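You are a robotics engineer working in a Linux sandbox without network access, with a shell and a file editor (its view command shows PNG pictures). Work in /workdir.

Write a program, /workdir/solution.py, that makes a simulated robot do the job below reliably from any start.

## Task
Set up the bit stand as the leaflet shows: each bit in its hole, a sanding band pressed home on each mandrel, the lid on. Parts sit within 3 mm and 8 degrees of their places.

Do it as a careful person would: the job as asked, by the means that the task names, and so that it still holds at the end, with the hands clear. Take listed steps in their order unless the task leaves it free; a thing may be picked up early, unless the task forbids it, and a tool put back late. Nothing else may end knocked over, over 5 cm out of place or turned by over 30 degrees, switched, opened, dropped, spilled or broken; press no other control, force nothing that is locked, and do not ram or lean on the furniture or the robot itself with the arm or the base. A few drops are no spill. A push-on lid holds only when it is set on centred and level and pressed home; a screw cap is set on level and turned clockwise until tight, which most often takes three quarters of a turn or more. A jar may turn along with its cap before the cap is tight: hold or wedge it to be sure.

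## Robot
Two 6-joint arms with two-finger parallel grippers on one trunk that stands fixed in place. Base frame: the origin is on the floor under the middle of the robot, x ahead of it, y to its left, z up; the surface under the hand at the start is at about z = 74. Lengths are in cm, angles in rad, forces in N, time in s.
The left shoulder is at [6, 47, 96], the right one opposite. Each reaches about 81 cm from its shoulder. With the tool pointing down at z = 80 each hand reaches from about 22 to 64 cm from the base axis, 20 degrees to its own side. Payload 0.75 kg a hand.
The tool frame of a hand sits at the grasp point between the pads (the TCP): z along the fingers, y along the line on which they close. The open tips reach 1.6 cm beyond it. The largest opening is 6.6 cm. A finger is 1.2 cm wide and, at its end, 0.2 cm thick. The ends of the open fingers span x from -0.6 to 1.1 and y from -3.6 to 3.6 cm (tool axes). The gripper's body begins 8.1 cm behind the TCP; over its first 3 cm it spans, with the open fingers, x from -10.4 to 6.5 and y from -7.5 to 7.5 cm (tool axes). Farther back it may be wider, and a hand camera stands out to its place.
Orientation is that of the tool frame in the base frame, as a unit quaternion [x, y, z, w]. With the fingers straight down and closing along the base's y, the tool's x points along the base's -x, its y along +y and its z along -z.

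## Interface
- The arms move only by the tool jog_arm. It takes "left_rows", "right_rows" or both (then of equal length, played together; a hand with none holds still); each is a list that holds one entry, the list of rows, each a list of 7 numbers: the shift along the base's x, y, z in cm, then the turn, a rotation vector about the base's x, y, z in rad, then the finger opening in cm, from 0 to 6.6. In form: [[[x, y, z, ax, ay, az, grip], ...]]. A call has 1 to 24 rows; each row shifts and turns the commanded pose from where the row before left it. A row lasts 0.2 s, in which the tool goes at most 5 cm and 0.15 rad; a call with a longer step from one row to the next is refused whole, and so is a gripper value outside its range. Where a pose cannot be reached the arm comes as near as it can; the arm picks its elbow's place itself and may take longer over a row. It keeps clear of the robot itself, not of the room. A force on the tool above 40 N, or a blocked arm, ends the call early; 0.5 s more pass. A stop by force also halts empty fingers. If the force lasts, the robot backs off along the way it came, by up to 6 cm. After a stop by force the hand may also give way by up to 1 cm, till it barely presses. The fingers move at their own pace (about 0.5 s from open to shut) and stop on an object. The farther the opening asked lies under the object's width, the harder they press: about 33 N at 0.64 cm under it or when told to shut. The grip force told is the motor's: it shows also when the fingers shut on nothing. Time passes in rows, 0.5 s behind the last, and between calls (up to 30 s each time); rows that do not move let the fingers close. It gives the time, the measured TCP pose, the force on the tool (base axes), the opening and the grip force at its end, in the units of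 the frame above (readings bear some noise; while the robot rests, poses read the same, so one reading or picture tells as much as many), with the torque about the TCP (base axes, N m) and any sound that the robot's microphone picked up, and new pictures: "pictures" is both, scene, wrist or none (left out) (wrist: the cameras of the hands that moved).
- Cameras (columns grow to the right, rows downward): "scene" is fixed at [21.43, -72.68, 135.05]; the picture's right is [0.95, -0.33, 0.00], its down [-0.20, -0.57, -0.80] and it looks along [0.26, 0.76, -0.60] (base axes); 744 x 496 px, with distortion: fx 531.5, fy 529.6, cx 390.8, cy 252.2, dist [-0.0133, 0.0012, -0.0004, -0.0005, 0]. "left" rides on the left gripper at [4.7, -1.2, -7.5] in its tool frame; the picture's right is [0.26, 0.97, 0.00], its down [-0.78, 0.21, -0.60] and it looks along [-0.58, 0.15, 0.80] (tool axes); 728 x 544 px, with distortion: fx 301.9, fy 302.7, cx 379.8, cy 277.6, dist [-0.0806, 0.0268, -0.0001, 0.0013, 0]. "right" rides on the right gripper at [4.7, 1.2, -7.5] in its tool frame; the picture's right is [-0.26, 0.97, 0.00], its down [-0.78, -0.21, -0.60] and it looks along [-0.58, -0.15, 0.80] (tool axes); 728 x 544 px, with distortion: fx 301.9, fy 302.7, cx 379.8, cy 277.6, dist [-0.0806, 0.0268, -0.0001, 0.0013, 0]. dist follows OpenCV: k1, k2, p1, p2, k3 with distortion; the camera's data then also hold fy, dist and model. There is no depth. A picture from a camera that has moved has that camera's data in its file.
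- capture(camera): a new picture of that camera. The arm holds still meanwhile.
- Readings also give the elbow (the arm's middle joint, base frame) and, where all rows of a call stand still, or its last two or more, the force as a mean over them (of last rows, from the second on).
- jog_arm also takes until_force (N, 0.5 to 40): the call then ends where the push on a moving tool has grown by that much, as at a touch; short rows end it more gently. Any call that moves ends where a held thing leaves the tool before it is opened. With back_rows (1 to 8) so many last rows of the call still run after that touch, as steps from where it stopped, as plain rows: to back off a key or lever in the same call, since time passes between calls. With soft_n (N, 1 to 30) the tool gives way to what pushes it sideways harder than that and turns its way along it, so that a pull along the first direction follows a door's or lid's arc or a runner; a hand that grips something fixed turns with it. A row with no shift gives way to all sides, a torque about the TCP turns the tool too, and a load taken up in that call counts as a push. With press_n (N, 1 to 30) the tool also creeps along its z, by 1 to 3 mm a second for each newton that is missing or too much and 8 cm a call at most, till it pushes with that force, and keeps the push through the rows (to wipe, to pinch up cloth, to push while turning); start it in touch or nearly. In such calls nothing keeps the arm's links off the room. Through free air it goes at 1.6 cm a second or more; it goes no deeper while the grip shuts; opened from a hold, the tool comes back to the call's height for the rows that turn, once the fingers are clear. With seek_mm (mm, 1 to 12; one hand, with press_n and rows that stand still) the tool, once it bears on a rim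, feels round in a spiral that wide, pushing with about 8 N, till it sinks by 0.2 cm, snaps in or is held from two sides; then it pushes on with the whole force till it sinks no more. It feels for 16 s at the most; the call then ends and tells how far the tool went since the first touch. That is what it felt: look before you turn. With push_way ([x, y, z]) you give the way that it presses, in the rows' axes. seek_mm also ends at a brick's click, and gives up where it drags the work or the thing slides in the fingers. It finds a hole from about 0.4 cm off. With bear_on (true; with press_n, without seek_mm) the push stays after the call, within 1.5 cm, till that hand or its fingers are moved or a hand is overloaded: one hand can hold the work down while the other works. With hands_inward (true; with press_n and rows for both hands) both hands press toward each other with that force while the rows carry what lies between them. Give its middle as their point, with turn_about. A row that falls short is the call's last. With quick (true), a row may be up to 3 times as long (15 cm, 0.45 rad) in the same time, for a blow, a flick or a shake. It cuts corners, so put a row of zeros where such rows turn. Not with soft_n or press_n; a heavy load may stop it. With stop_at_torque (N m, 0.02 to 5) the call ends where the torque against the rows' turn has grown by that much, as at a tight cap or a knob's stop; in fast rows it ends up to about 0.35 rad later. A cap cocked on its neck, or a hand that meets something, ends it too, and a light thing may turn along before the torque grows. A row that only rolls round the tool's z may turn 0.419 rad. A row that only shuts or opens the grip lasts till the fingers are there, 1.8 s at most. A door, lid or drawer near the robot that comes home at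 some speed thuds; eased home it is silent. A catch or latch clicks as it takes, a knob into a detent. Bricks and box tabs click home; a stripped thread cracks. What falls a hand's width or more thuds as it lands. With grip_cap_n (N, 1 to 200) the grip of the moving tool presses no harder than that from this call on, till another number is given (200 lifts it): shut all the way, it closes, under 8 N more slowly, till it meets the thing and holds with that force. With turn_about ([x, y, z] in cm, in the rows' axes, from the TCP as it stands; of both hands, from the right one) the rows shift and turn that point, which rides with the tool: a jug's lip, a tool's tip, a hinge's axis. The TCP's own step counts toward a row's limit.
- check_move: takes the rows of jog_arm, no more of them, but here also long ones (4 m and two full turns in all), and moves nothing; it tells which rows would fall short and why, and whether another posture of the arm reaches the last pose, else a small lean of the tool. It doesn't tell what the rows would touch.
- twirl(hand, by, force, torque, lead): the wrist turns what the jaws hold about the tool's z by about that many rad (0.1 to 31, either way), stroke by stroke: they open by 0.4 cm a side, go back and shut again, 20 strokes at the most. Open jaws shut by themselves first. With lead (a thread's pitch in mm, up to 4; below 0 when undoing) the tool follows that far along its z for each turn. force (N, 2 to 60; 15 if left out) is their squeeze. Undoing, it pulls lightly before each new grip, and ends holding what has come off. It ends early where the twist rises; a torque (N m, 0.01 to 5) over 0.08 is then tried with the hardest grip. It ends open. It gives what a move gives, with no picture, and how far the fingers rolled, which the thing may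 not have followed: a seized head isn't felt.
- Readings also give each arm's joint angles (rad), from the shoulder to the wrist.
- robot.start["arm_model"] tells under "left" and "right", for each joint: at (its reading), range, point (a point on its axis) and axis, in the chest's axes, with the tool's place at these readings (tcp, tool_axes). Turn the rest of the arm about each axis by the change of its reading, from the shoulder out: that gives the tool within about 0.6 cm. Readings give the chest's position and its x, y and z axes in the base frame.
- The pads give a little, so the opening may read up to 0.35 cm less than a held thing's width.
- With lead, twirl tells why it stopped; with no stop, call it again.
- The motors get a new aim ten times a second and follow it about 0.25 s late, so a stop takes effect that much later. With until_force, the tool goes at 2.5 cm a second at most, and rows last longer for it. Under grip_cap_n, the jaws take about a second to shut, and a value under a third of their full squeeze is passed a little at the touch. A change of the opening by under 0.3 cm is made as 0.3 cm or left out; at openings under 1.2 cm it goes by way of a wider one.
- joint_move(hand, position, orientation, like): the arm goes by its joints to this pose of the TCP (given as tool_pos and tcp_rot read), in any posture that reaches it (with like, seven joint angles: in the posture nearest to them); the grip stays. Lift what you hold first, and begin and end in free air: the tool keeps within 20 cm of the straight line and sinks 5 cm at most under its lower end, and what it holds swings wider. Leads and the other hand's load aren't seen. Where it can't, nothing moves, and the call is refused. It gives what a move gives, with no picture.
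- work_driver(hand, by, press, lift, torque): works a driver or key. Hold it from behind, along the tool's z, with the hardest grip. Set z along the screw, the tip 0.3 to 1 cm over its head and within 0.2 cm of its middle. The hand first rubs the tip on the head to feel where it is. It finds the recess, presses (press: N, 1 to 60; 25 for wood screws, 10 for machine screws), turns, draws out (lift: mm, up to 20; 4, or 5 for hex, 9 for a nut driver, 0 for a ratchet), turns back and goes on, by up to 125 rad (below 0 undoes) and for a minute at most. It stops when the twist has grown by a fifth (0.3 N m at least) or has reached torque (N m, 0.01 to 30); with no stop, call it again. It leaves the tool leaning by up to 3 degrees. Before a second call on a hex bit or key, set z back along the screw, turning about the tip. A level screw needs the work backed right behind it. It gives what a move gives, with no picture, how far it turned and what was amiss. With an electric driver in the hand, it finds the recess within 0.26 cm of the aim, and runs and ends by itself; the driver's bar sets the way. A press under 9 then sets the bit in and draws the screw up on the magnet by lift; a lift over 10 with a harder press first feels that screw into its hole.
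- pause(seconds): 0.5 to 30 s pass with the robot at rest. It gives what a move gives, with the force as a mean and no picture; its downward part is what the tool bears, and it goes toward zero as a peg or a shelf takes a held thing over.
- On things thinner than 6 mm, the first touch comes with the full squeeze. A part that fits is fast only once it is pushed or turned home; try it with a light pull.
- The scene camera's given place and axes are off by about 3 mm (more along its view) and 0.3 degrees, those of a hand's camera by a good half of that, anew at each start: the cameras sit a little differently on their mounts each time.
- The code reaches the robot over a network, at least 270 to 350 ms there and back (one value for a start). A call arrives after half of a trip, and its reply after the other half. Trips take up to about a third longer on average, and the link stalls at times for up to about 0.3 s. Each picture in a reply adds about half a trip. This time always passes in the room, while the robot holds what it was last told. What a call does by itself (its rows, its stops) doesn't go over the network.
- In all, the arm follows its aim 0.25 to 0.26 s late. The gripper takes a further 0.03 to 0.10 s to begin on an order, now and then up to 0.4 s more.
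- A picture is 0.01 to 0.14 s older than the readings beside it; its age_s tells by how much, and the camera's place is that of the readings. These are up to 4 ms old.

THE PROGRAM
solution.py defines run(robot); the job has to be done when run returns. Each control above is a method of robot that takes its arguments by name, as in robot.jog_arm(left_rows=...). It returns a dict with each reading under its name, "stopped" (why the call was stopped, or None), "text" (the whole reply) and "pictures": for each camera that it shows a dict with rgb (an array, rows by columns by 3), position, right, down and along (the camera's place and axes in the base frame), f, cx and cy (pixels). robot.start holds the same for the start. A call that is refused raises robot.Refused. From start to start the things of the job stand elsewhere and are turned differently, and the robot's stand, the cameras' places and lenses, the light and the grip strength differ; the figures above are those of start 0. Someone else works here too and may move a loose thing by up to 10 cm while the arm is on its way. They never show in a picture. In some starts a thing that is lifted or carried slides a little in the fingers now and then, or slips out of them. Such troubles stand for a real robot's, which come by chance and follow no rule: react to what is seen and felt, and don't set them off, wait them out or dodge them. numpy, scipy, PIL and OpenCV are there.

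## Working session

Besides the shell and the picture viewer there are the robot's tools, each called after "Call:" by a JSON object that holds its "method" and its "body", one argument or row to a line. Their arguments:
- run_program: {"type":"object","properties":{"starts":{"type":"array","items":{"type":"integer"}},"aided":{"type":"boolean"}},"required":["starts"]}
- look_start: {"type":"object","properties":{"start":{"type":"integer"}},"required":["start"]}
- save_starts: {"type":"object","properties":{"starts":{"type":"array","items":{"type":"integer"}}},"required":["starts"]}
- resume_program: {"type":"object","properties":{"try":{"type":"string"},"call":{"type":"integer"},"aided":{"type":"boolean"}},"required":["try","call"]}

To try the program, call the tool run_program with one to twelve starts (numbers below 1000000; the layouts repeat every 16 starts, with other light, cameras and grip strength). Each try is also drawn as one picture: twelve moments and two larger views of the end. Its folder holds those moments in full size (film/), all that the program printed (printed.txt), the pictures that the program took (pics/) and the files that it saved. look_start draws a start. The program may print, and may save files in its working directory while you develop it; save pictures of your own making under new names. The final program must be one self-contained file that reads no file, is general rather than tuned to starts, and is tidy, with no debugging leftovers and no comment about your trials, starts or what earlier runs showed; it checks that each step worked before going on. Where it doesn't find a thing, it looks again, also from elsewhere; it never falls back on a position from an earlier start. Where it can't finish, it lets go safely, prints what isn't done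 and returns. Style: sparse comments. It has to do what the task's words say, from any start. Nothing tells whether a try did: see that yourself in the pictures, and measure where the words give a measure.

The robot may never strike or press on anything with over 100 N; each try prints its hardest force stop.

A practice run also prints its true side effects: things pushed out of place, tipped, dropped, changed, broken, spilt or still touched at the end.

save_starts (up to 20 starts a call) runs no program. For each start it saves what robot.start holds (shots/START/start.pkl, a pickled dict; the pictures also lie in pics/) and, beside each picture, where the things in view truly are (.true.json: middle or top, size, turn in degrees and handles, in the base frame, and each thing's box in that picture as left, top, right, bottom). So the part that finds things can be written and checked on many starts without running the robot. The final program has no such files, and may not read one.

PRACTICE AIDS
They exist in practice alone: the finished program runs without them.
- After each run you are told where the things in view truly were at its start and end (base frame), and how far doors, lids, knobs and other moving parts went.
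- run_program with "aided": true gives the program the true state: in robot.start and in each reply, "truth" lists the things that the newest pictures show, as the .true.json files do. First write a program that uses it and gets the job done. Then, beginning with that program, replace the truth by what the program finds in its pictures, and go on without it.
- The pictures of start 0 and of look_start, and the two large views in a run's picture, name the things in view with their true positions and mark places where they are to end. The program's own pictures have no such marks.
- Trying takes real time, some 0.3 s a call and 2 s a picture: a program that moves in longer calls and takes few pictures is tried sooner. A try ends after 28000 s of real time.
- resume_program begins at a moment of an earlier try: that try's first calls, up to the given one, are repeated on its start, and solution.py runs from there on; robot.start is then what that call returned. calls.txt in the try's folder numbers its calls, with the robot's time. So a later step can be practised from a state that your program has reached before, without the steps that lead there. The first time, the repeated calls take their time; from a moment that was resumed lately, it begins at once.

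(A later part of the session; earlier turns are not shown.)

```bash
cd /workdir && cat src/e_world.py src/b_shapes.py
```

```text
# ---------------------------------------------------------------- things and the arms' calibration

class Thing:
    """Its frame lies at the middle of its foot, and rides on its carrier: a hand, another thing or None."""

    def __init__(self, kind, t, R=np.eye(3), carrier=None, colour=None):
        self.kind, self.colour, self.name = kind, colour, colour or kind
        self.sunk, self.hole, self.score = 0.0, None, 0.0
        self.keyed = kind != 'band'  # whether it is known which end is the foot
        self.put(np.array(t, float), R, carrier)

    def __str__(self):
        return f'{self.colour} band' if self.colour else self.kind

    def pose(self):
        if self.carrier is None:
            return self.t, self.R
        p, R = self.carrier.pose()
        return p + R @ self.t, R @ self.R

    def put(self, t, R, carrier):
        p, S = (np.zeros(3), np.eye(3)) if carrier is None else carrier.pose()
        self.t, self.R, self.carrier = (t - p) @ S, S.T @ R, carrier

    def plant(self, holder, hole):
        """Stands a bit in a hole of the board or the base."""
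        top, self.sunk = (DECK, BORE_DEPTH) if holder.kind == 'base' else (FOAM, SLOT_DEPTH)
        self.put(holder.at(hole, top - self.sunk), np.eye(3), holder)
        self.hole = hole

    def on(self, kind):
        return isinstance(self.carrier, Thing) and self.carrier.kind == kind

    def flip(self):
        self.t, self.R = self.t + BAND_LENGTH * self.R[:, 2], self.R @ np.diag([1.0, -1, -1])

    def at(self, *local):
        t, R = self.pose()
        return t + R @ np.r_[(0, 0, *np.hstack(local))[-3:]]

    def axis(self):
        return self.pose()[1][:, 2]

    def stands(self):
        return abs(self.axis()[2]) > 0.7

    def yaw(self):
        return bearing(self.pose()[1][:, 0 if self.stands() else 2])

    def shape(self, eye):
        if self.kind in HEADS:
            return bit_shape(self.kind, self.sunk)
        if self.kind in ('base', 'band'):
            return band_shape(self.colour) if self.colour else base_shape(eye)
        return {'board': board_shape, 'tray': tray_shape, 'lid': lid_shape}[self.kind]()

    def model(self, eye=1e3 * UP):
        t, R = self.pose()
        shape = self.shape((eye - t) @ R)
        return shape, shape.V @ R.T + t

    def blocks(self):
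        """Upright blocks round the thing: middle, x axis, half sizes and top."""
        shape, V = self.model()
        frame = rz(self.yaw())
        for a, b in list(zip(shape.first, shape.first[1:]))[:{'band': 1, 'base': 2, 'board': 2}.get(self.kind)]:
            low, high = (V[a:b] @ frame).min(0), (V[a:b] @ frame).max(0)
            yield [*(frame @ (low + high) / 2)[:2], *frame[:2, 0], *(high - low)[:2] / 2, high[2]]

    def refine(self, views, sigma, pivot, frame=np.eye(3), reaches=(4, 3, 2, 1.5)):
        """Fits shifts along and turns about the frame's axes, and gives the share of the outline that was found."""
        (t, R), c = self.pose(), self.at(pivot)
        shape, V = self.model(views[0].o)
        x, score, _, _ = fit(views, shape, lambda x: (V - c) @ turn(frame @ x[3:]).T + c + frame @ x[:3],
                             np.maximum(sigma, 1e-5), reaches=reaches, step=1.5)
        S = turn(frame @ x[3:])
        self.put(S @ (t - c) + c + frame @ x[:3], S @ R, self.carrier)
        return score

    def middle(self):
        return self.at((LENGTH[self.kind] + self.sunk) / 2)

    def move_over(self, point):
        self.put(self.at(0) + (point - self.middle()) * [1, 1, 0], self.pose()[1], self.carrier)

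    def follow(self, view, reach):
        """Shifts it at its height to where its outline matches best, within some pixels."""
        self.move_over(view.on_plane(view.pix(self.middle()) + view.match(*self.model(view.o), reach)[0], self.middle()[2])[0])

    def offset(self, view, sigma):
        """How far from its place it seems to be in a view, and the share of its outline that was found there."""
        shape, V = self.model(view.o)
        middle = V.mean(0)
        starts = [depth * unit(middle - view.o) for depth in (0, sigma, -sigma, 2 * sigma)]
        if self.sunk:
            starts.append(view.o - middle + norm(middle - view.o) * view.rays(view.pix(middle) + view.match(shape, V, 27)[0])[0])
        fits = [fit([view], shape, lambda x: V + x, [sigma] * 3, start, (8, 6, 4, 3, 2, 1.5), 1.5) for start in starts]
        return max(fits, key=lambda f: f[1])[:2]

    def trace(self, view, spread, reaches=(8, 6, 4, 3, 2, 1.5)):
        """Fits its place and turn at its height. Gives the score, and how much farther off its size makes it seem."""
        (t, R), c = self.pose(), self.middle()
        shape, V = self.model(view.o)
        frame = np.c_[np.eye(3)[:, :2], unit(c - view.o)]
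        x, score, _, _ = fit([view], shape, lambda x: (V - c) @ rz(x[3]).T + c + frame @ x[:3],
                             [spread, spread, 0.5, 1e-5 if self.stands() else 0.15], reaches=reaches, step=1.5)
        self.put(rz(x[3]) @ (t - c) + view.on_plane(view.pix(c + frame @ x[:3]), c[2])[0], rz(x[3]) @ R, self.carrier)
        return score, x[2]

    def exposure(self, view):
        """The share of its outline that is not hidden in a view."""
        bare, (shape, V) = copy.copy(view), self.model(view.o)
        bare.solids, bare.sees = [], lambda uv: np.ones(len(uv), bool)
        return len(view.outline(shape, V)[0]) / max(len(bare.outline(shape, V)[0]), 12)


LOOSE, ROUGH = [1, 1, 1, 0.05, 0.05, 0.05], [0.4, 0.4, 0.4, 0.02, 0.02, 0.02]
NUDGED, KNOWN = [0.4, 0.4, 0.15, 0.005, 0.005, 0.02], [0.15, 0.15, 0.15, 0.005, 0.005, 0.005]


class Sight:
    """Where a thing seems to be in one view, fitted from a guess that may be off by some pixels."""

    def __init__(self, view, thing, search, sigma):
        self.thing, self.score = thing, -1.0
        t, R = thing.pose()
        self.descend(view, t, R, search, sigma)
        for depth in (1.5, -1.5, 3, -3) if search else ():
            if self.score < 0.6:
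                self.descend(view, t + depth * sigma[2] * unit(t - view.o), R, search, sigma)
        for length, enough in ((0.8, 0.6), (0.4, 0.8)) if search else ():  # the edge of a shadow may have caught the fit
            for way in np.arange(4) * np.pi / 2:
                if 0.15 < self.score < enough:
                    self.descend(view, self.t + length * self.R @ rz(way)[:, 0], self.R, 0, sigma)
        if search and self.score < 0.8:
            self.descend(view, t, R, 0, sigma)

    def descend(self, view, t, R, search, sigma):
        if search:
            shape, middle = self.thing.shape((view.o - t) @ R), view.pix(t + 2 * UP)
            S = swing(*view.rays([middle, middle + view.match(shape, shape.V @ R.T + t, search, 2)[0]]))
            t, R = S @ (t - view.o) + view.o, S @ R
        for reaches in ((10, 8, 6, 4), (3, 2, 2)) if search else ((5, 3, 2, 2),):
            shape = self.thing.shape((view.o - t) @ R)
            V = shape.V @ R.T
            x, score, cover, count = fit([view], shape, lambda x: V @ turn(x[3:]).T + t + x[:3], sigma, reaches=reaches)
            t, R = t + x[:3], turn(x[3:]) @ R
        if score > self.score:
            self.t, self.R, self.score, self.cover, self.count = t, R, score, cover, count

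    def good(self, settled=False):
        """Where the thing's place is settled, the sight has to be the plainer the farther it lies from there."""
        enough = 0.47 if self.thing.kind == 'base' else 0.42
        if settled:
            t, R = self.thing.pose()
            enough = 0.36 + 0.2 * norm(slab(5, 1.7, [DECK]) @ (self.R - R).T + self.t - t).max()
        return self.score > enough and self.count > 60


class Calibration:
    """Finds the joints' offsets from sights of flat things, which mostly stay put between sights."""

    PRIOR = np.array([0.025, 0.02, 0.02, 0.06, 0.03, 0.04])

    def __init__(self, arms):
        self.arms, self.sights = arms, []

    def add(self, arm, sight):
        p, R = arm.pose()
        q = arm.joints()
        sight.arm, sight.q, sight.rest = arm, q, arm.read('tool_pos') - arm.forward(q)[0]
        sight.local_t, sight.local_R = (sight.t - p) @ R, R.T @ sight.R
        sight.place = np.r_[sight.t[:2], bearing(sight.R[:, 0])]
        known = len([s for s in self.sights if s.arm is arm]) >= 8
        shift = np.r_[sight.t[:2] - sight.thing.at(0)[:2], 10 * wrap(sight.place[2] - sight.thing.yaw())]
        sight.moved = norm(shift) > (0.5 if known else 4)
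        self.sights.append(sight)
        del self.sights[20:-30]
        for k in range(6):
            self.improve(k > 1)
        sight.thing.put(np.r_[sight.place[:2], TABLE], rz(sight.place[2]), None)

    def improve(self, robust):
        size = 12 + 3 * len(self.sights)
        H, g = np.zeros((size, size)), np.zeros(size)

        def term(columns, J, miss, noise, tail):
            W = np.linalg.inv(noise)
            if tail:
                W = W / (1 + miss @ W @ miss / tail)
            H[np.ix_(columns, columns)] += J.T @ W @ J
            g[columns] -= J.T @ W @ miss

        for k, arm in enumerate(self.arms):
            term(6 * k + np.arange(6), np.eye(6), arm.offsets, np.diag(self.PRIOR ** 2), 0)
        before = {}
        for k, sight in enumerate(self.sights):
            own, loose = 12 + 3 * k + np.arange(3), sight is self.sights[-1] and not robust
            p, R, points, axes = sight.arm.forward(sight.q + sight.arm.offsets)
            t = p + sight.rest + R @ sight.local_t
            sight.miss = np.r_[t - [*sight.place[:2], TABLE], rotvec(R @ sight.local_R @ rz(-sight.place[2]))]
            J = np.vstack([np.cross(axes, t - points).T, axes.T])
            noise = 4 * sight.cover + J @ J.T * 0.001 ** 2 + np.diag([0.03] * 3 + [0.002] * 3) ** 2
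            term(np.r_[6 * self.arms.index(sight.arm) + np.arange(6), own], np.c_[J, -np.eye(6)[:, [0, 1, 5]]],
                 sight.miss, noise, 0 if loose else 15)
            if sight.thing in before:
                place, columns = before[sight.thing]
                step = sight.place - place
                step[2] = wrap(step[2])
                if not sight.moved and norm(step * [1, 1, 10]) < 4:
                    term(np.r_[own, columns], np.c_[np.eye(3), -np.eye(3)], step,
                         np.diag([0.03, 0.03, 0.003]) ** 2, 0 if loose else 6)
            before[sight.thing] = sight.place, own
        change = np.linalg.solve(H, g)
        for k, arm in enumerate(self.arms):
            arm.offsets = arm.offsets + change[6 * k:6 * k + 6]
        for sight, step in zip(self.sights, change[12:].reshape(-1, 3)):
            sight.place = sight.place + step


# ---------------------------------------------------------------- shapes of things

class Shape:
    """Convex pieces as (vertices, layer, colour of inside minus outside). Higher layers hide lower ones."""

    def __init__(self, pieces):
        self.pieces = pieces
        self.V = np.vstack([p[0] for p in pieces])
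        self.first = np.cumsum([0] + [len(p[0]) for p in pieces])
        self.sharp = np.ones(len(self.V))


def hue(*rgb):
    return np.r_[unit(np.array(rgb, float)), 0]


ANY = np.array([0, 0, 0, 1.0])
BRIGHT, DARK, COPPER, LABEL = hue(1, 1, 1), hue(-1, -1, -1), hue(1, -0.4, -0.6), hue(0.1, -1, -0.5)

RIM, SEAT, DECK = 1.81, 1.9, 2.6
FOAM, SLOT_DEPTH, BORE_DEPTH = 2.4, 1.4, 1.6
TRAY = 0.8
LID_TOP, KNOB_TOP = 4.2, 5.8
BAND_LENGTH, BAND_RADIUS, BAND_BORE = 1.26, 0.41, 0.32
LENGTH = {'mandrel': 4.0, 'flame': 4.2, 'carbide': 4.1, 'polisher': 4.3, 'brush': 4.22, 'band': BAND_LENGTH, 'lid': KNOB_TOP}
FLANGE = 2.74
SHANK = 0.1175
BACK_ROW = [(x, 1.7) for x in (-5.1, -1.7, 1.7, 5.1)]
FRONT_ROW = [(x, -1.7) for x in (-5.1, -1.7, 1.7, 5.1)]
SLOTS = [(x, y) for y in (2, -2) for x in (-5.4, -1.8, 1.8, 5.4)]
PEGS = [(x, -5.8) for x in (-5.4, -1.8, 1.8, 5.4)]

# The leaflet's plan, left to right as seen from the label.
BAND_ORDER = ['brown', 'yellow', 'pink', 'blue']
BIT_ORDER = ['flame', 'carbide', 'polisher', 'brush']

# Logarithms of red and of blue over green.
TINTS = {'brown': (0.29, -0.15), 'yellow': (0.14, -0.89), 'pink': (0.34, 0.11), 'blue': (-0.32, 0.29),
         'lid': (0.2, -0.06), 'label': (0.54, 0.18), 'carbide': (0.21, -0.84), 'polisher': (-0.68, -0.3),
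         'brush': (0.33, 0.56), 'flame': (0.013, -0.024), 'mandrel': (-0.003, 0.006)}

HEADS = {
    'mandrel': [lathe((2.66, 0.41), (FLANGE, 0.41)), lathe((FLANGE, 0.305), (3.78, 0.305), (4.0, 0.228))],
    'flame': [lathe((2.72, 0.13), (2.99, 0.29), (3.3, 0.325), (3.72, 0.25), (4.06, 0.15), (4.2, 0.03))],
    'carbide': [lathe((2.8, 0.35), (4.02, 0.35), (4.1, 0.28))],
    'polisher': [lathe((2.7, 0.35), (2.96, 0.47), (3.53, 0.41), (4.04, 0.25), (4.3, 0.13))],
    'brush': [lathe((2.7, 0.22), (4.22, 0.49))],
}

# How a bit lies: the height of its axis at the foot, and its slope.
REST = {'mandrel': (0.67, -0.097), 'flame': (0.12, 0.06), 'carbide': (0.35, 0), 'polisher': (0.78, -0.105), 'brush': (0.12, 0.088)}


def bit_shape(kind, sunk):
    head = BRIGHT + 1.6 * ANY if kind == 'flame' else 2 * ANY
    return Shape([(lathe((sunk, SHANK), (2.75, SHANK)), 0, 3 * ANY)] + [(V, 0, head) for V in HEADS[kind]])


def band_shape(colour):
    rgb = np.exp(np.insert(TINTS[colour], 1, 0))
    return Shape([(lathe((0, BAND_RADIUS), (BAND_LENGTH, BAND_RADIUS)), 0, 1.5 * hue(*rgb - rgb.mean()) + 0.5 * ANY)])


def bore(at, eye):
    """The dark of a countersunk hole as it shows from the eye, drawn on the deck."""
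    P = ring(0.136, DECK - 0.135, at, 12)
    P += (eye - P) * 0.135 / max(eye[2] - P[0, 2], 0.5)
    d = P[:, :2] - at
    P[:, :2] = at + d * np.minimum(1, 0.275 / norm(d))[:, None]
    return P


def base_shape(eye):
    pieces = [(slab(8, 4.6, (0, RIM)), 0, 3 * COPPER + 0.3 * ANY),
              (np.vstack([slab(7.15, 3.75, (RIM, DECK - 0.03), 0.4), slab(7.12, 3.72, [DECK], 0.4)]), 1, 0.3 * ANY - 3 * COPPER),
              (slab(7.135, 3.735, [DECK - 0.015], 0.4), 2, 1.5 * BRIGHT),
              (slab(1.495, 0.29, [DECK + 0.02], at=(0, -3.1)), 3, 3 * LABEL)]
    shape = Shape(pieces + [(bore(h, eye), 3, 1.5 * DARK) for h in BACK_ROW + FRONT_ROW])
    for start in shape.first[:2]:
        shape.sharp[start:start + 20] = 0.05  # shadows blur the lower edges
    return shape


def board_shape():
    return Shape([(slab(9, 5.5, (0, 0.79), 1.0), 0, DARK), (slab(7.2, 3.395, (0.79, FOAM)), 1, DARK),
                  (slab(7.2, 3.395, [FOAM]), 2, ANY)] + [(ring(0.255, FOAM, s, 12), 3, DARK) for s in SLOTS])


def tray_shape():
    pegs = [(lathe((TRAY, 0.28), (1.2, 0.28)) + [*at, 0], 1, DARK) for at in PEGS]
    return Shape([(slab(9.5, 8.5, (0, TRAY), 1.0), 0, DARK)] + pegs)


def lid_shape():
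    neck, head = lathe((LID_TOP, 0.7), (4.8, 0.7)), lathe((4.8, 0.9), (KNOB_TOP - 0.1, 0.9), (KNOB_TOP, 0.81))
    hood = np.vstack([slab(7.54, 4.14, (0, LID_TOP - 0.17), 0.3), slab(7.38, 3.98, [LID_TOP - 0.01], 0.14)])
    return Shape([(hood, 0, 3 * DARK), (neck, 1, 3 * COPPER), (head, 1, 3 * COPPER)])


def finger_pieces(opening):
    wedge = np.array([[0.85, 0, 1.58], [-0.14, 0, 1.53], [0.85, 0.18, 1.58], [-0.14, 0.18, 1.53],
                      [-2.73, 0.72, -5.57], [-2.73, 2.9, -5.57], [2.05, 0.7, -4.57], [2.05, 2.91, -4.57]])
    boss = np.vstack([ring(1.28, y, (1.45, -5.04))[:, [0, 2, 1]] for y in (0.81, 2.65)])
    block = np.array(list(itertools.product((-2.3, 2.7), (0.8, 2.6), (-5.6, -7.0))))
    return [((V + [0, opening / 2, 0]) * [1, side, 1], 0, DARK) for side in (-1, 1) for V in (wedge, boss, block)]


def box(x, y, z):
    return np.array(list(itertools.product(x, y, z)), float)


BODY = [box((-2.8, 2.8), (-7.5, 7.5), (-11, -7.2)), box((2, 6.5), (-3, 3), (-11, -7)),
        box((-10.4, -2), (-2.8, 2.8), (-14, -8.1)), box((-3.5, 3.5), (-4, 4), (-24, -11))]


def hand_shape(opening):
    return Shape(finger_pieces(opening) + [(V, 0, DARK) for V in BODY])


@functools.lru_cache(None)
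def hand_cloud(opening):
    """Points over the hand, and the room that each of them should keep."""
    points = []
    for V, _, _ in finger_pieces(opening)[::3]:
        for t in (0, 0.06, 0.14, 0.24, 0.36, 0.5, 0.66, 0.83, 1):
            a, b, c, d = V[:4] * (1 - t) + V[[6, 4, 7, 5]] * t
            points += [a, b, c, d, (c + d) / 2]
    points += [p for V, _, _ in finger_pieces(opening)[1::3] for p in V[::4]]
    for V in BODY:
        low, high = V.min(0), V.max(0)
        grid = box(*[np.linspace(a, b, int((b - a) / 2.2) + 2) for a, b in zip(low, high)])
        points += list(grid[((grid == low) | (grid == high)).any(1)])
    points = np.array(points)
    return points, np.clip(0.1 * (1.5 - points[:, 2]), 0, 0.7)
```

```bash
cd /workdir && cat src/d_arm.py
```

```text
# ---------------------------------------------------------------- arms

class Trouble(Exception):
    pass


class Blocked(Trouble):
    pass


UPPER_ARM, FOREARM, HAND = np.array([5.955, 0, 30.0]), 30.0, 19.972
LOW = np.array([-3.0, -1.7, 0.1, -2.9, 0.12, -2.97])
HIGH = np.array([3.0, 1.19, 2.65, 2.9, 2.12, 2.97])
PLAY = np.array([0.0024, 0.012, 0.0065, 0.003, 0.004, 0.003])
STIFFNESS = 23000.0
TIP = np.array([0.35, 0, 1.55])
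WIDE = 6.6


class Arm:
    """One arm. Poses are true ones: the readings with the joints' offsets added."""

    def __init__(self, link, side):
        self.link, self.side = link, side
        self.sign = -1 if side == 'left' else 1
        self.shoulder = np.array([6, -47 * self.sign, 0]) + np.round(link.reply['chest position'], 1)
        self.offsets = np.zeros(6)
        self.bias = np.zeros(3)
        self.aim_p, self.aim_R = self.read('tool_pos'), stance(0, 0)
        self.grip = WIDE
        self.held = self.taken = self.up = None
        self.setbacks = 0
        self.free = 0.0
        self.slack = np.zeros(6)
        picture = link.reply['pictures'][side]
        R = Rotation.from_quat(self.read('tcp_rot')).as_matrix()
        self.cam_R = Rotation.from_matrix(R.T @ np.array([picture[k] for k in ('right', 'down', 'along')]).T).as_matrix()
        self.cam_p = (picture['position'] - self.read('tool_pos')) @ R
        self.seat_camera(picture)

    def read(self, name):
        return np.array(self.link.reply[f'{self.side}_{name}'], float)

    def width(self):
        return float(self.read('grip_width'))

    def joints(self):
        return np.delete(self.read('joint angles'), 2)

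    def forward(self, q):
        """Tool position and axes, and a point and an axis for each joint."""
        R1 = rz(self.sign * q[0])
        elbow = self.shoulder + R1 @ ry(q[1]) @ UPPER_ARM
        R3 = R1 @ ry(q[1] + q[2])
        wrist = elbow + FOREARM * R3[:, 2]
        R4 = R3 @ rz(self.sign * q[3])
        R = R4 @ ry(q[4]) @ rz(self.sign * q[5])
        points = np.array([self.shoulder, self.shoulder, elbow, wrist, wrist, wrist])
        axes = np.array([self.sign * UP, R1[:, 1], R1[:, 1], self.sign * R3[:, 2], R4[:, 1], self.sign * R[:, 2]])
        return wrist + HAND * R[:, 2], R, points, axes

    def inverse(self, p, R):
        d = p - HAND * R[:, 2] - self.shoulder
        upper, crook = norm(UPPER_ARM), np.arctan2(UPPER_ARM[0], UPPER_ARM[2])
        bend = np.arccos(np.clip((d @ d - upper ** 2 - FOREARM ** 2) / (2 * upper * FOREARM), -1, 1))
        lean = np.arctan2(norm(d[:2]), d[2]) - np.arctan2(FOREARM * np.sin(bend), upper + FOREARM * np.cos(bend)) - crook
        M = (rz(bearing(d)) @ ry(lean + bend + crook)).T @ R
        return np.array([self.sign * bearing(d), lean, bend + crook, self.sign * np.arctan2(M[1, 2], M[0, 2]),
                         np.arccos(np.clip(M[2, 2], -1, 1)), self.sign * np.arctan2(M[2, 1], -M[2, 0])])

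    def ease(self, p, R):
        """How comfortably a pose is reached: 1 is easy, below 0 is out of reach."""
        q = self.inverse(p, R) - self.offsets
        return min(1.0, (q[2] - 0.55) / 0.4, (q[4] - 0.2) / 0.25, (np.minimum(q - LOW, HIGH - q) / 0.15).min())

    def heading(self, point):
        return bearing(point - self.shoulder)

    def pose(self):
        q = self.joints()
        p, R = self.forward(q + self.offsets)[:2]
        return p + self.read('tool_pos') - self.forward(q)[0] + self.bias, R

    def point(self, local):
        p, R = self.pose()
        return p + R @ local

    def command(self, p, R):
        """The joint command under which the tool comes down to rest at a true pose."""
        lever = norm((p - 10 * R[:, 2] - self.shoulder)[:2])
        return self.inverse(p, R) - self.offsets - [0, 0.00066 * lever - 0.038, -0.007, 0, 0.022, 0]

    def send(self, rows, **options):
        """Plays rows, and tells why they were stopped if they were."""
        for k in range(0, len(rows), 24):
            part = [[float(v) for v in row] for row in rows[k:k + 24]]
            lag = self.lag()
            stopped = self.link.jog(**{f'{self.side}_rows': [part]}, **options)
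            if stopped:
                self.aim_p = self.read('tool_pos')
                self.aim_R = Rotation.from_quat(self.read('tcp_rot')).as_matrix()
                self.slack = np.zeros(6)
                return stopped
            for row in part:
                self.aim_p, self.aim_R = self.aim_p + row[:3], turn(row[3:6]) @ self.aim_R
            self.slack = np.clip(self.slack + self.lag() - lag, -PLAY, PLAY)
        return None

    def lag(self):
        return self.inverse(self.aim_p, self.aim_R) - self.joints()

    def rows_through(self, poses):
        rows, p0, R0 = [], self.aim_p, self.aim_R
        for p, R in poses:
            step = np.round(np.r_[p - p0, rotvec(R @ R0.T)], 9)
            n = int(max(norm(step[:3]) / 4.5, norm(step[3:]) / 0.14)) + 1
            rows += [[*step / n, self.grip]] * n
            p0, R0 = p, R
        return rows

    def rows_along(self, *moves, step=0.5):
        rows = []
        for move in moves:
            n = int(norm(move) / step) + 1
            rows += [[*np.asarray(move) / n, 0, 0, 0, self.grip]] * n
        return rows

    def shift(self, *moves, step=0.5, **options):
        return self.send(self.rows_along(*moves, step=step), **options)

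    def lift(self, height, step=0.5):
        """Rises straight, taking up the joints' play first."""
        goal = self.point(TIP) + height * UP
        q, shoulder = self.inverse(self.aim_p, self.aim_R), self.joints()[1]
        q += 1.7 * PLAY * np.clip((self.inverse(self.aim_p + UP, self.aim_R) - q) / 0.004, -1, 1)
        for _ in range(9):
            if self.send(self.rows_through([self.forward(q)[:2]])) or self.joints()[1] < shoulder - 0.0012:
                break
            q[1] -= 0.004
        self.climb(goal, step)

    def climb(self, goal, step=0.5):
        start = self.point(TIP)[2]
        for _ in range(int((goal[2] - start) / step) + 8):
            miss = goal - self.point(TIP)
            rise = min(miss[2], step if self.point(TIP)[2] - start < 1.0 else 1.5)
            if miss[2] < 0.25 or self.shift(np.r_[np.clip(0.6 * miss[:2], -0.3, 0.3), rise]):
                break

    def swivel(self, S, about, shift=0.0):
        """Turns the tool by S about one of its points, and shifts it."""
        return self.send(self.rows_through([(self.aim_p + shift + (np.eye(3) - S) @ self.aim_R @ about, S @ self.aim_R)]))

    def sink(self, local, goal, force=5.0, step=0.15, patience=0, steer=None):
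        """Steps a point of the tool straight down to a goal. Tells whether it got there before the push grew by force.
        With patience, it feels about for that many steps under that push. steer gives the turn that is still wanted."""
        across = self.sign * rz(self.heading(goal))[:, 1] * norm((goal - self.shoulder)[:2])
        felt = 0
        for _ in range(60 + patience):
            miss = goal + min(0.008 * felt, 0.08) * rz(0.5 * felt)[:, 0] - self.point(local)
            if miss[2] > -0.04:
                return True
            move = np.r_[np.clip(0.5 * miss[:2], -0.25, 0.25), max(-step if miss[2] > -1.6 else -0.3, miss[2] - 0.05)]
            way = np.clip(miss @ unit(across) / 0.06, -1, 1)
            move += way * across * max(0.8 * PLAY[0] - np.sign(way) * self.slack[0], 0)
            if self.push() > force:
                felt += 1
                move[2] = 0.1 * (self.push() > force + 3)
            twist = rotvec(steer()) + min(0.001 * felt, 0.012) * np.sin(0.8 * felt) * UP if steer else np.zeros(3)
            S = turn(np.clip(0.5 * twist, -0.01, 0.01) * (norm(twist) > 0.005))
            if felt > patience or norm(self.aim_p - self.read('tool_pos')) > 4 or self.swivel(S, local, move):
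                break
        return False

    def centre(self, local, goal):
        """Nudges a point of the tool along the fingers' closing line until it is level with a goal."""
        for _ in range(10):
            line = self.pose()[1][:, 1]
            miss = (goal - self.point(local)) @ line
            if abs(miss) < 0.07 or self.shift(np.clip(0.8 * miss, -0.15, 0.15) * line):
                break

    def rock(self, local):
        """Leans the tool a little to every side about one of its points."""
        p, R = self.aim_p, self.aim_R
        leans = [turn(0.06 * rz(a)[:, 0]) for a in np.arange(9) * np.pi / 2] + [np.eye(3)]
        self.send(self.rows_through([(p + (np.eye(3) - S) @ R @ local, S @ R) for S in leans for _ in range(2)]))

    def press(self, local, force):
        """Bears straight down with a point of the tool, up to a force. Ends early when something snaps home."""
        start, way = self.point(local), [(self.aim_p, self.aim_R)]
        _, _, points, axes = self.forward(self.joints())
        strain = -np.cross(axes, start - points)[:, 2] / STIFFNESS
        for _ in range(int(force)):
            miss = start - self.point(local)
            if self.link.snapped or self.push() > force or miss[2] > 1:
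                break
            p, R = self.forward(self.inverse(self.aim_p, self.aim_R) + 1.6 * strain)[:2]
            way.append((p + np.clip(0.6 * miss, -0.25, 0.25) * [1, 1, 0], R))
            if self.send(self.rows_through(way[-1:] * 2)):
                return
        for pose in way[::-3] + way[:1]:
            if self.push() < 3 or self.send(self.rows_through([pose])):
                break

    def rise(self, height):
        """Lifts the tool and lets it down a little, so that it is ready to sink again."""
        self.lift(height + 0.7)
        self.shift(-1.6 * UP)
        self.tare()

    def tare(self):
        self.free = self.read('contact_force')[2]

    def push(self):
        return self.read('contact_force')[2] - self.free

    def set_grip(self, opening, **options):
        self.grip = opening
        self.send([[0, 0, 0, 0, 0, 0, opening]] * 3, **options)
        return self.width()

    def camera(self, p, R):
        return R @ self.cam_R, p + R @ self.cam_p

    def seat_camera(self, picture):
        """Finds the camera's seat on its mount from the outline of the fingers."""
        view = View(picture, self.cam_R, self.cam_p)
        height, width = view.hidden.shape
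        view.hidden[int(0.8 * height):] = view.hidden[:, :width // 5] = view.hidden[:, -width // 6:] = 1
        wedges = Shape(finger_pieces(self.width())[::3])
        x, score, _, _ = fit([view], wedges, lambda x: (wedges.V - view.o - x[:3]) @ turn(x[3:]) + view.o,
                             [0.2] * 3 + [0.003] * 3, reaches=(20, 14, 9, 5, 3, 2, 2))
        if score > 0.8:
            self.cam_p, self.cam_R = self.cam_p + x[:3], turn(x[3:]) @ self.cam_R
        self.lens = View(picture, self.cam_R, self.cam_p)
        pixels = self.lens.rgb[:height // 3:4, ::4].reshape(-1, 3)
        self.gain = 190 / np.median(pixels[pixels.sum(1) > np.percentile(pixels.sum(1), 40)], axis=0)


class Link:
    """The robot, with its newest readings."""

    def __init__(self, robot):
        self.robot, self.reply, self.snapped = robot, robot.start, False

    def jog(self, **arguments):
        try:
            self.reply = self.robot.jog_arm(**arguments)
        except self.robot.Refused as reason:
            raise Trouble(f'a move was refused: {reason}')
        self.snapped |= any(sound in str(self.reply.get('heard')) for sound in ('snap', 'click'))
        return self.reply['stopped']

    def pictures(self, arms):
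        self.jog(pictures='wrist', **{f'{arm.side}_rows': [[[0, 0, 0, 0, 0, 0, arm.grip]]] for arm in arms})
        return [self.reply['pictures'][arm.side] for arm in arms]
```

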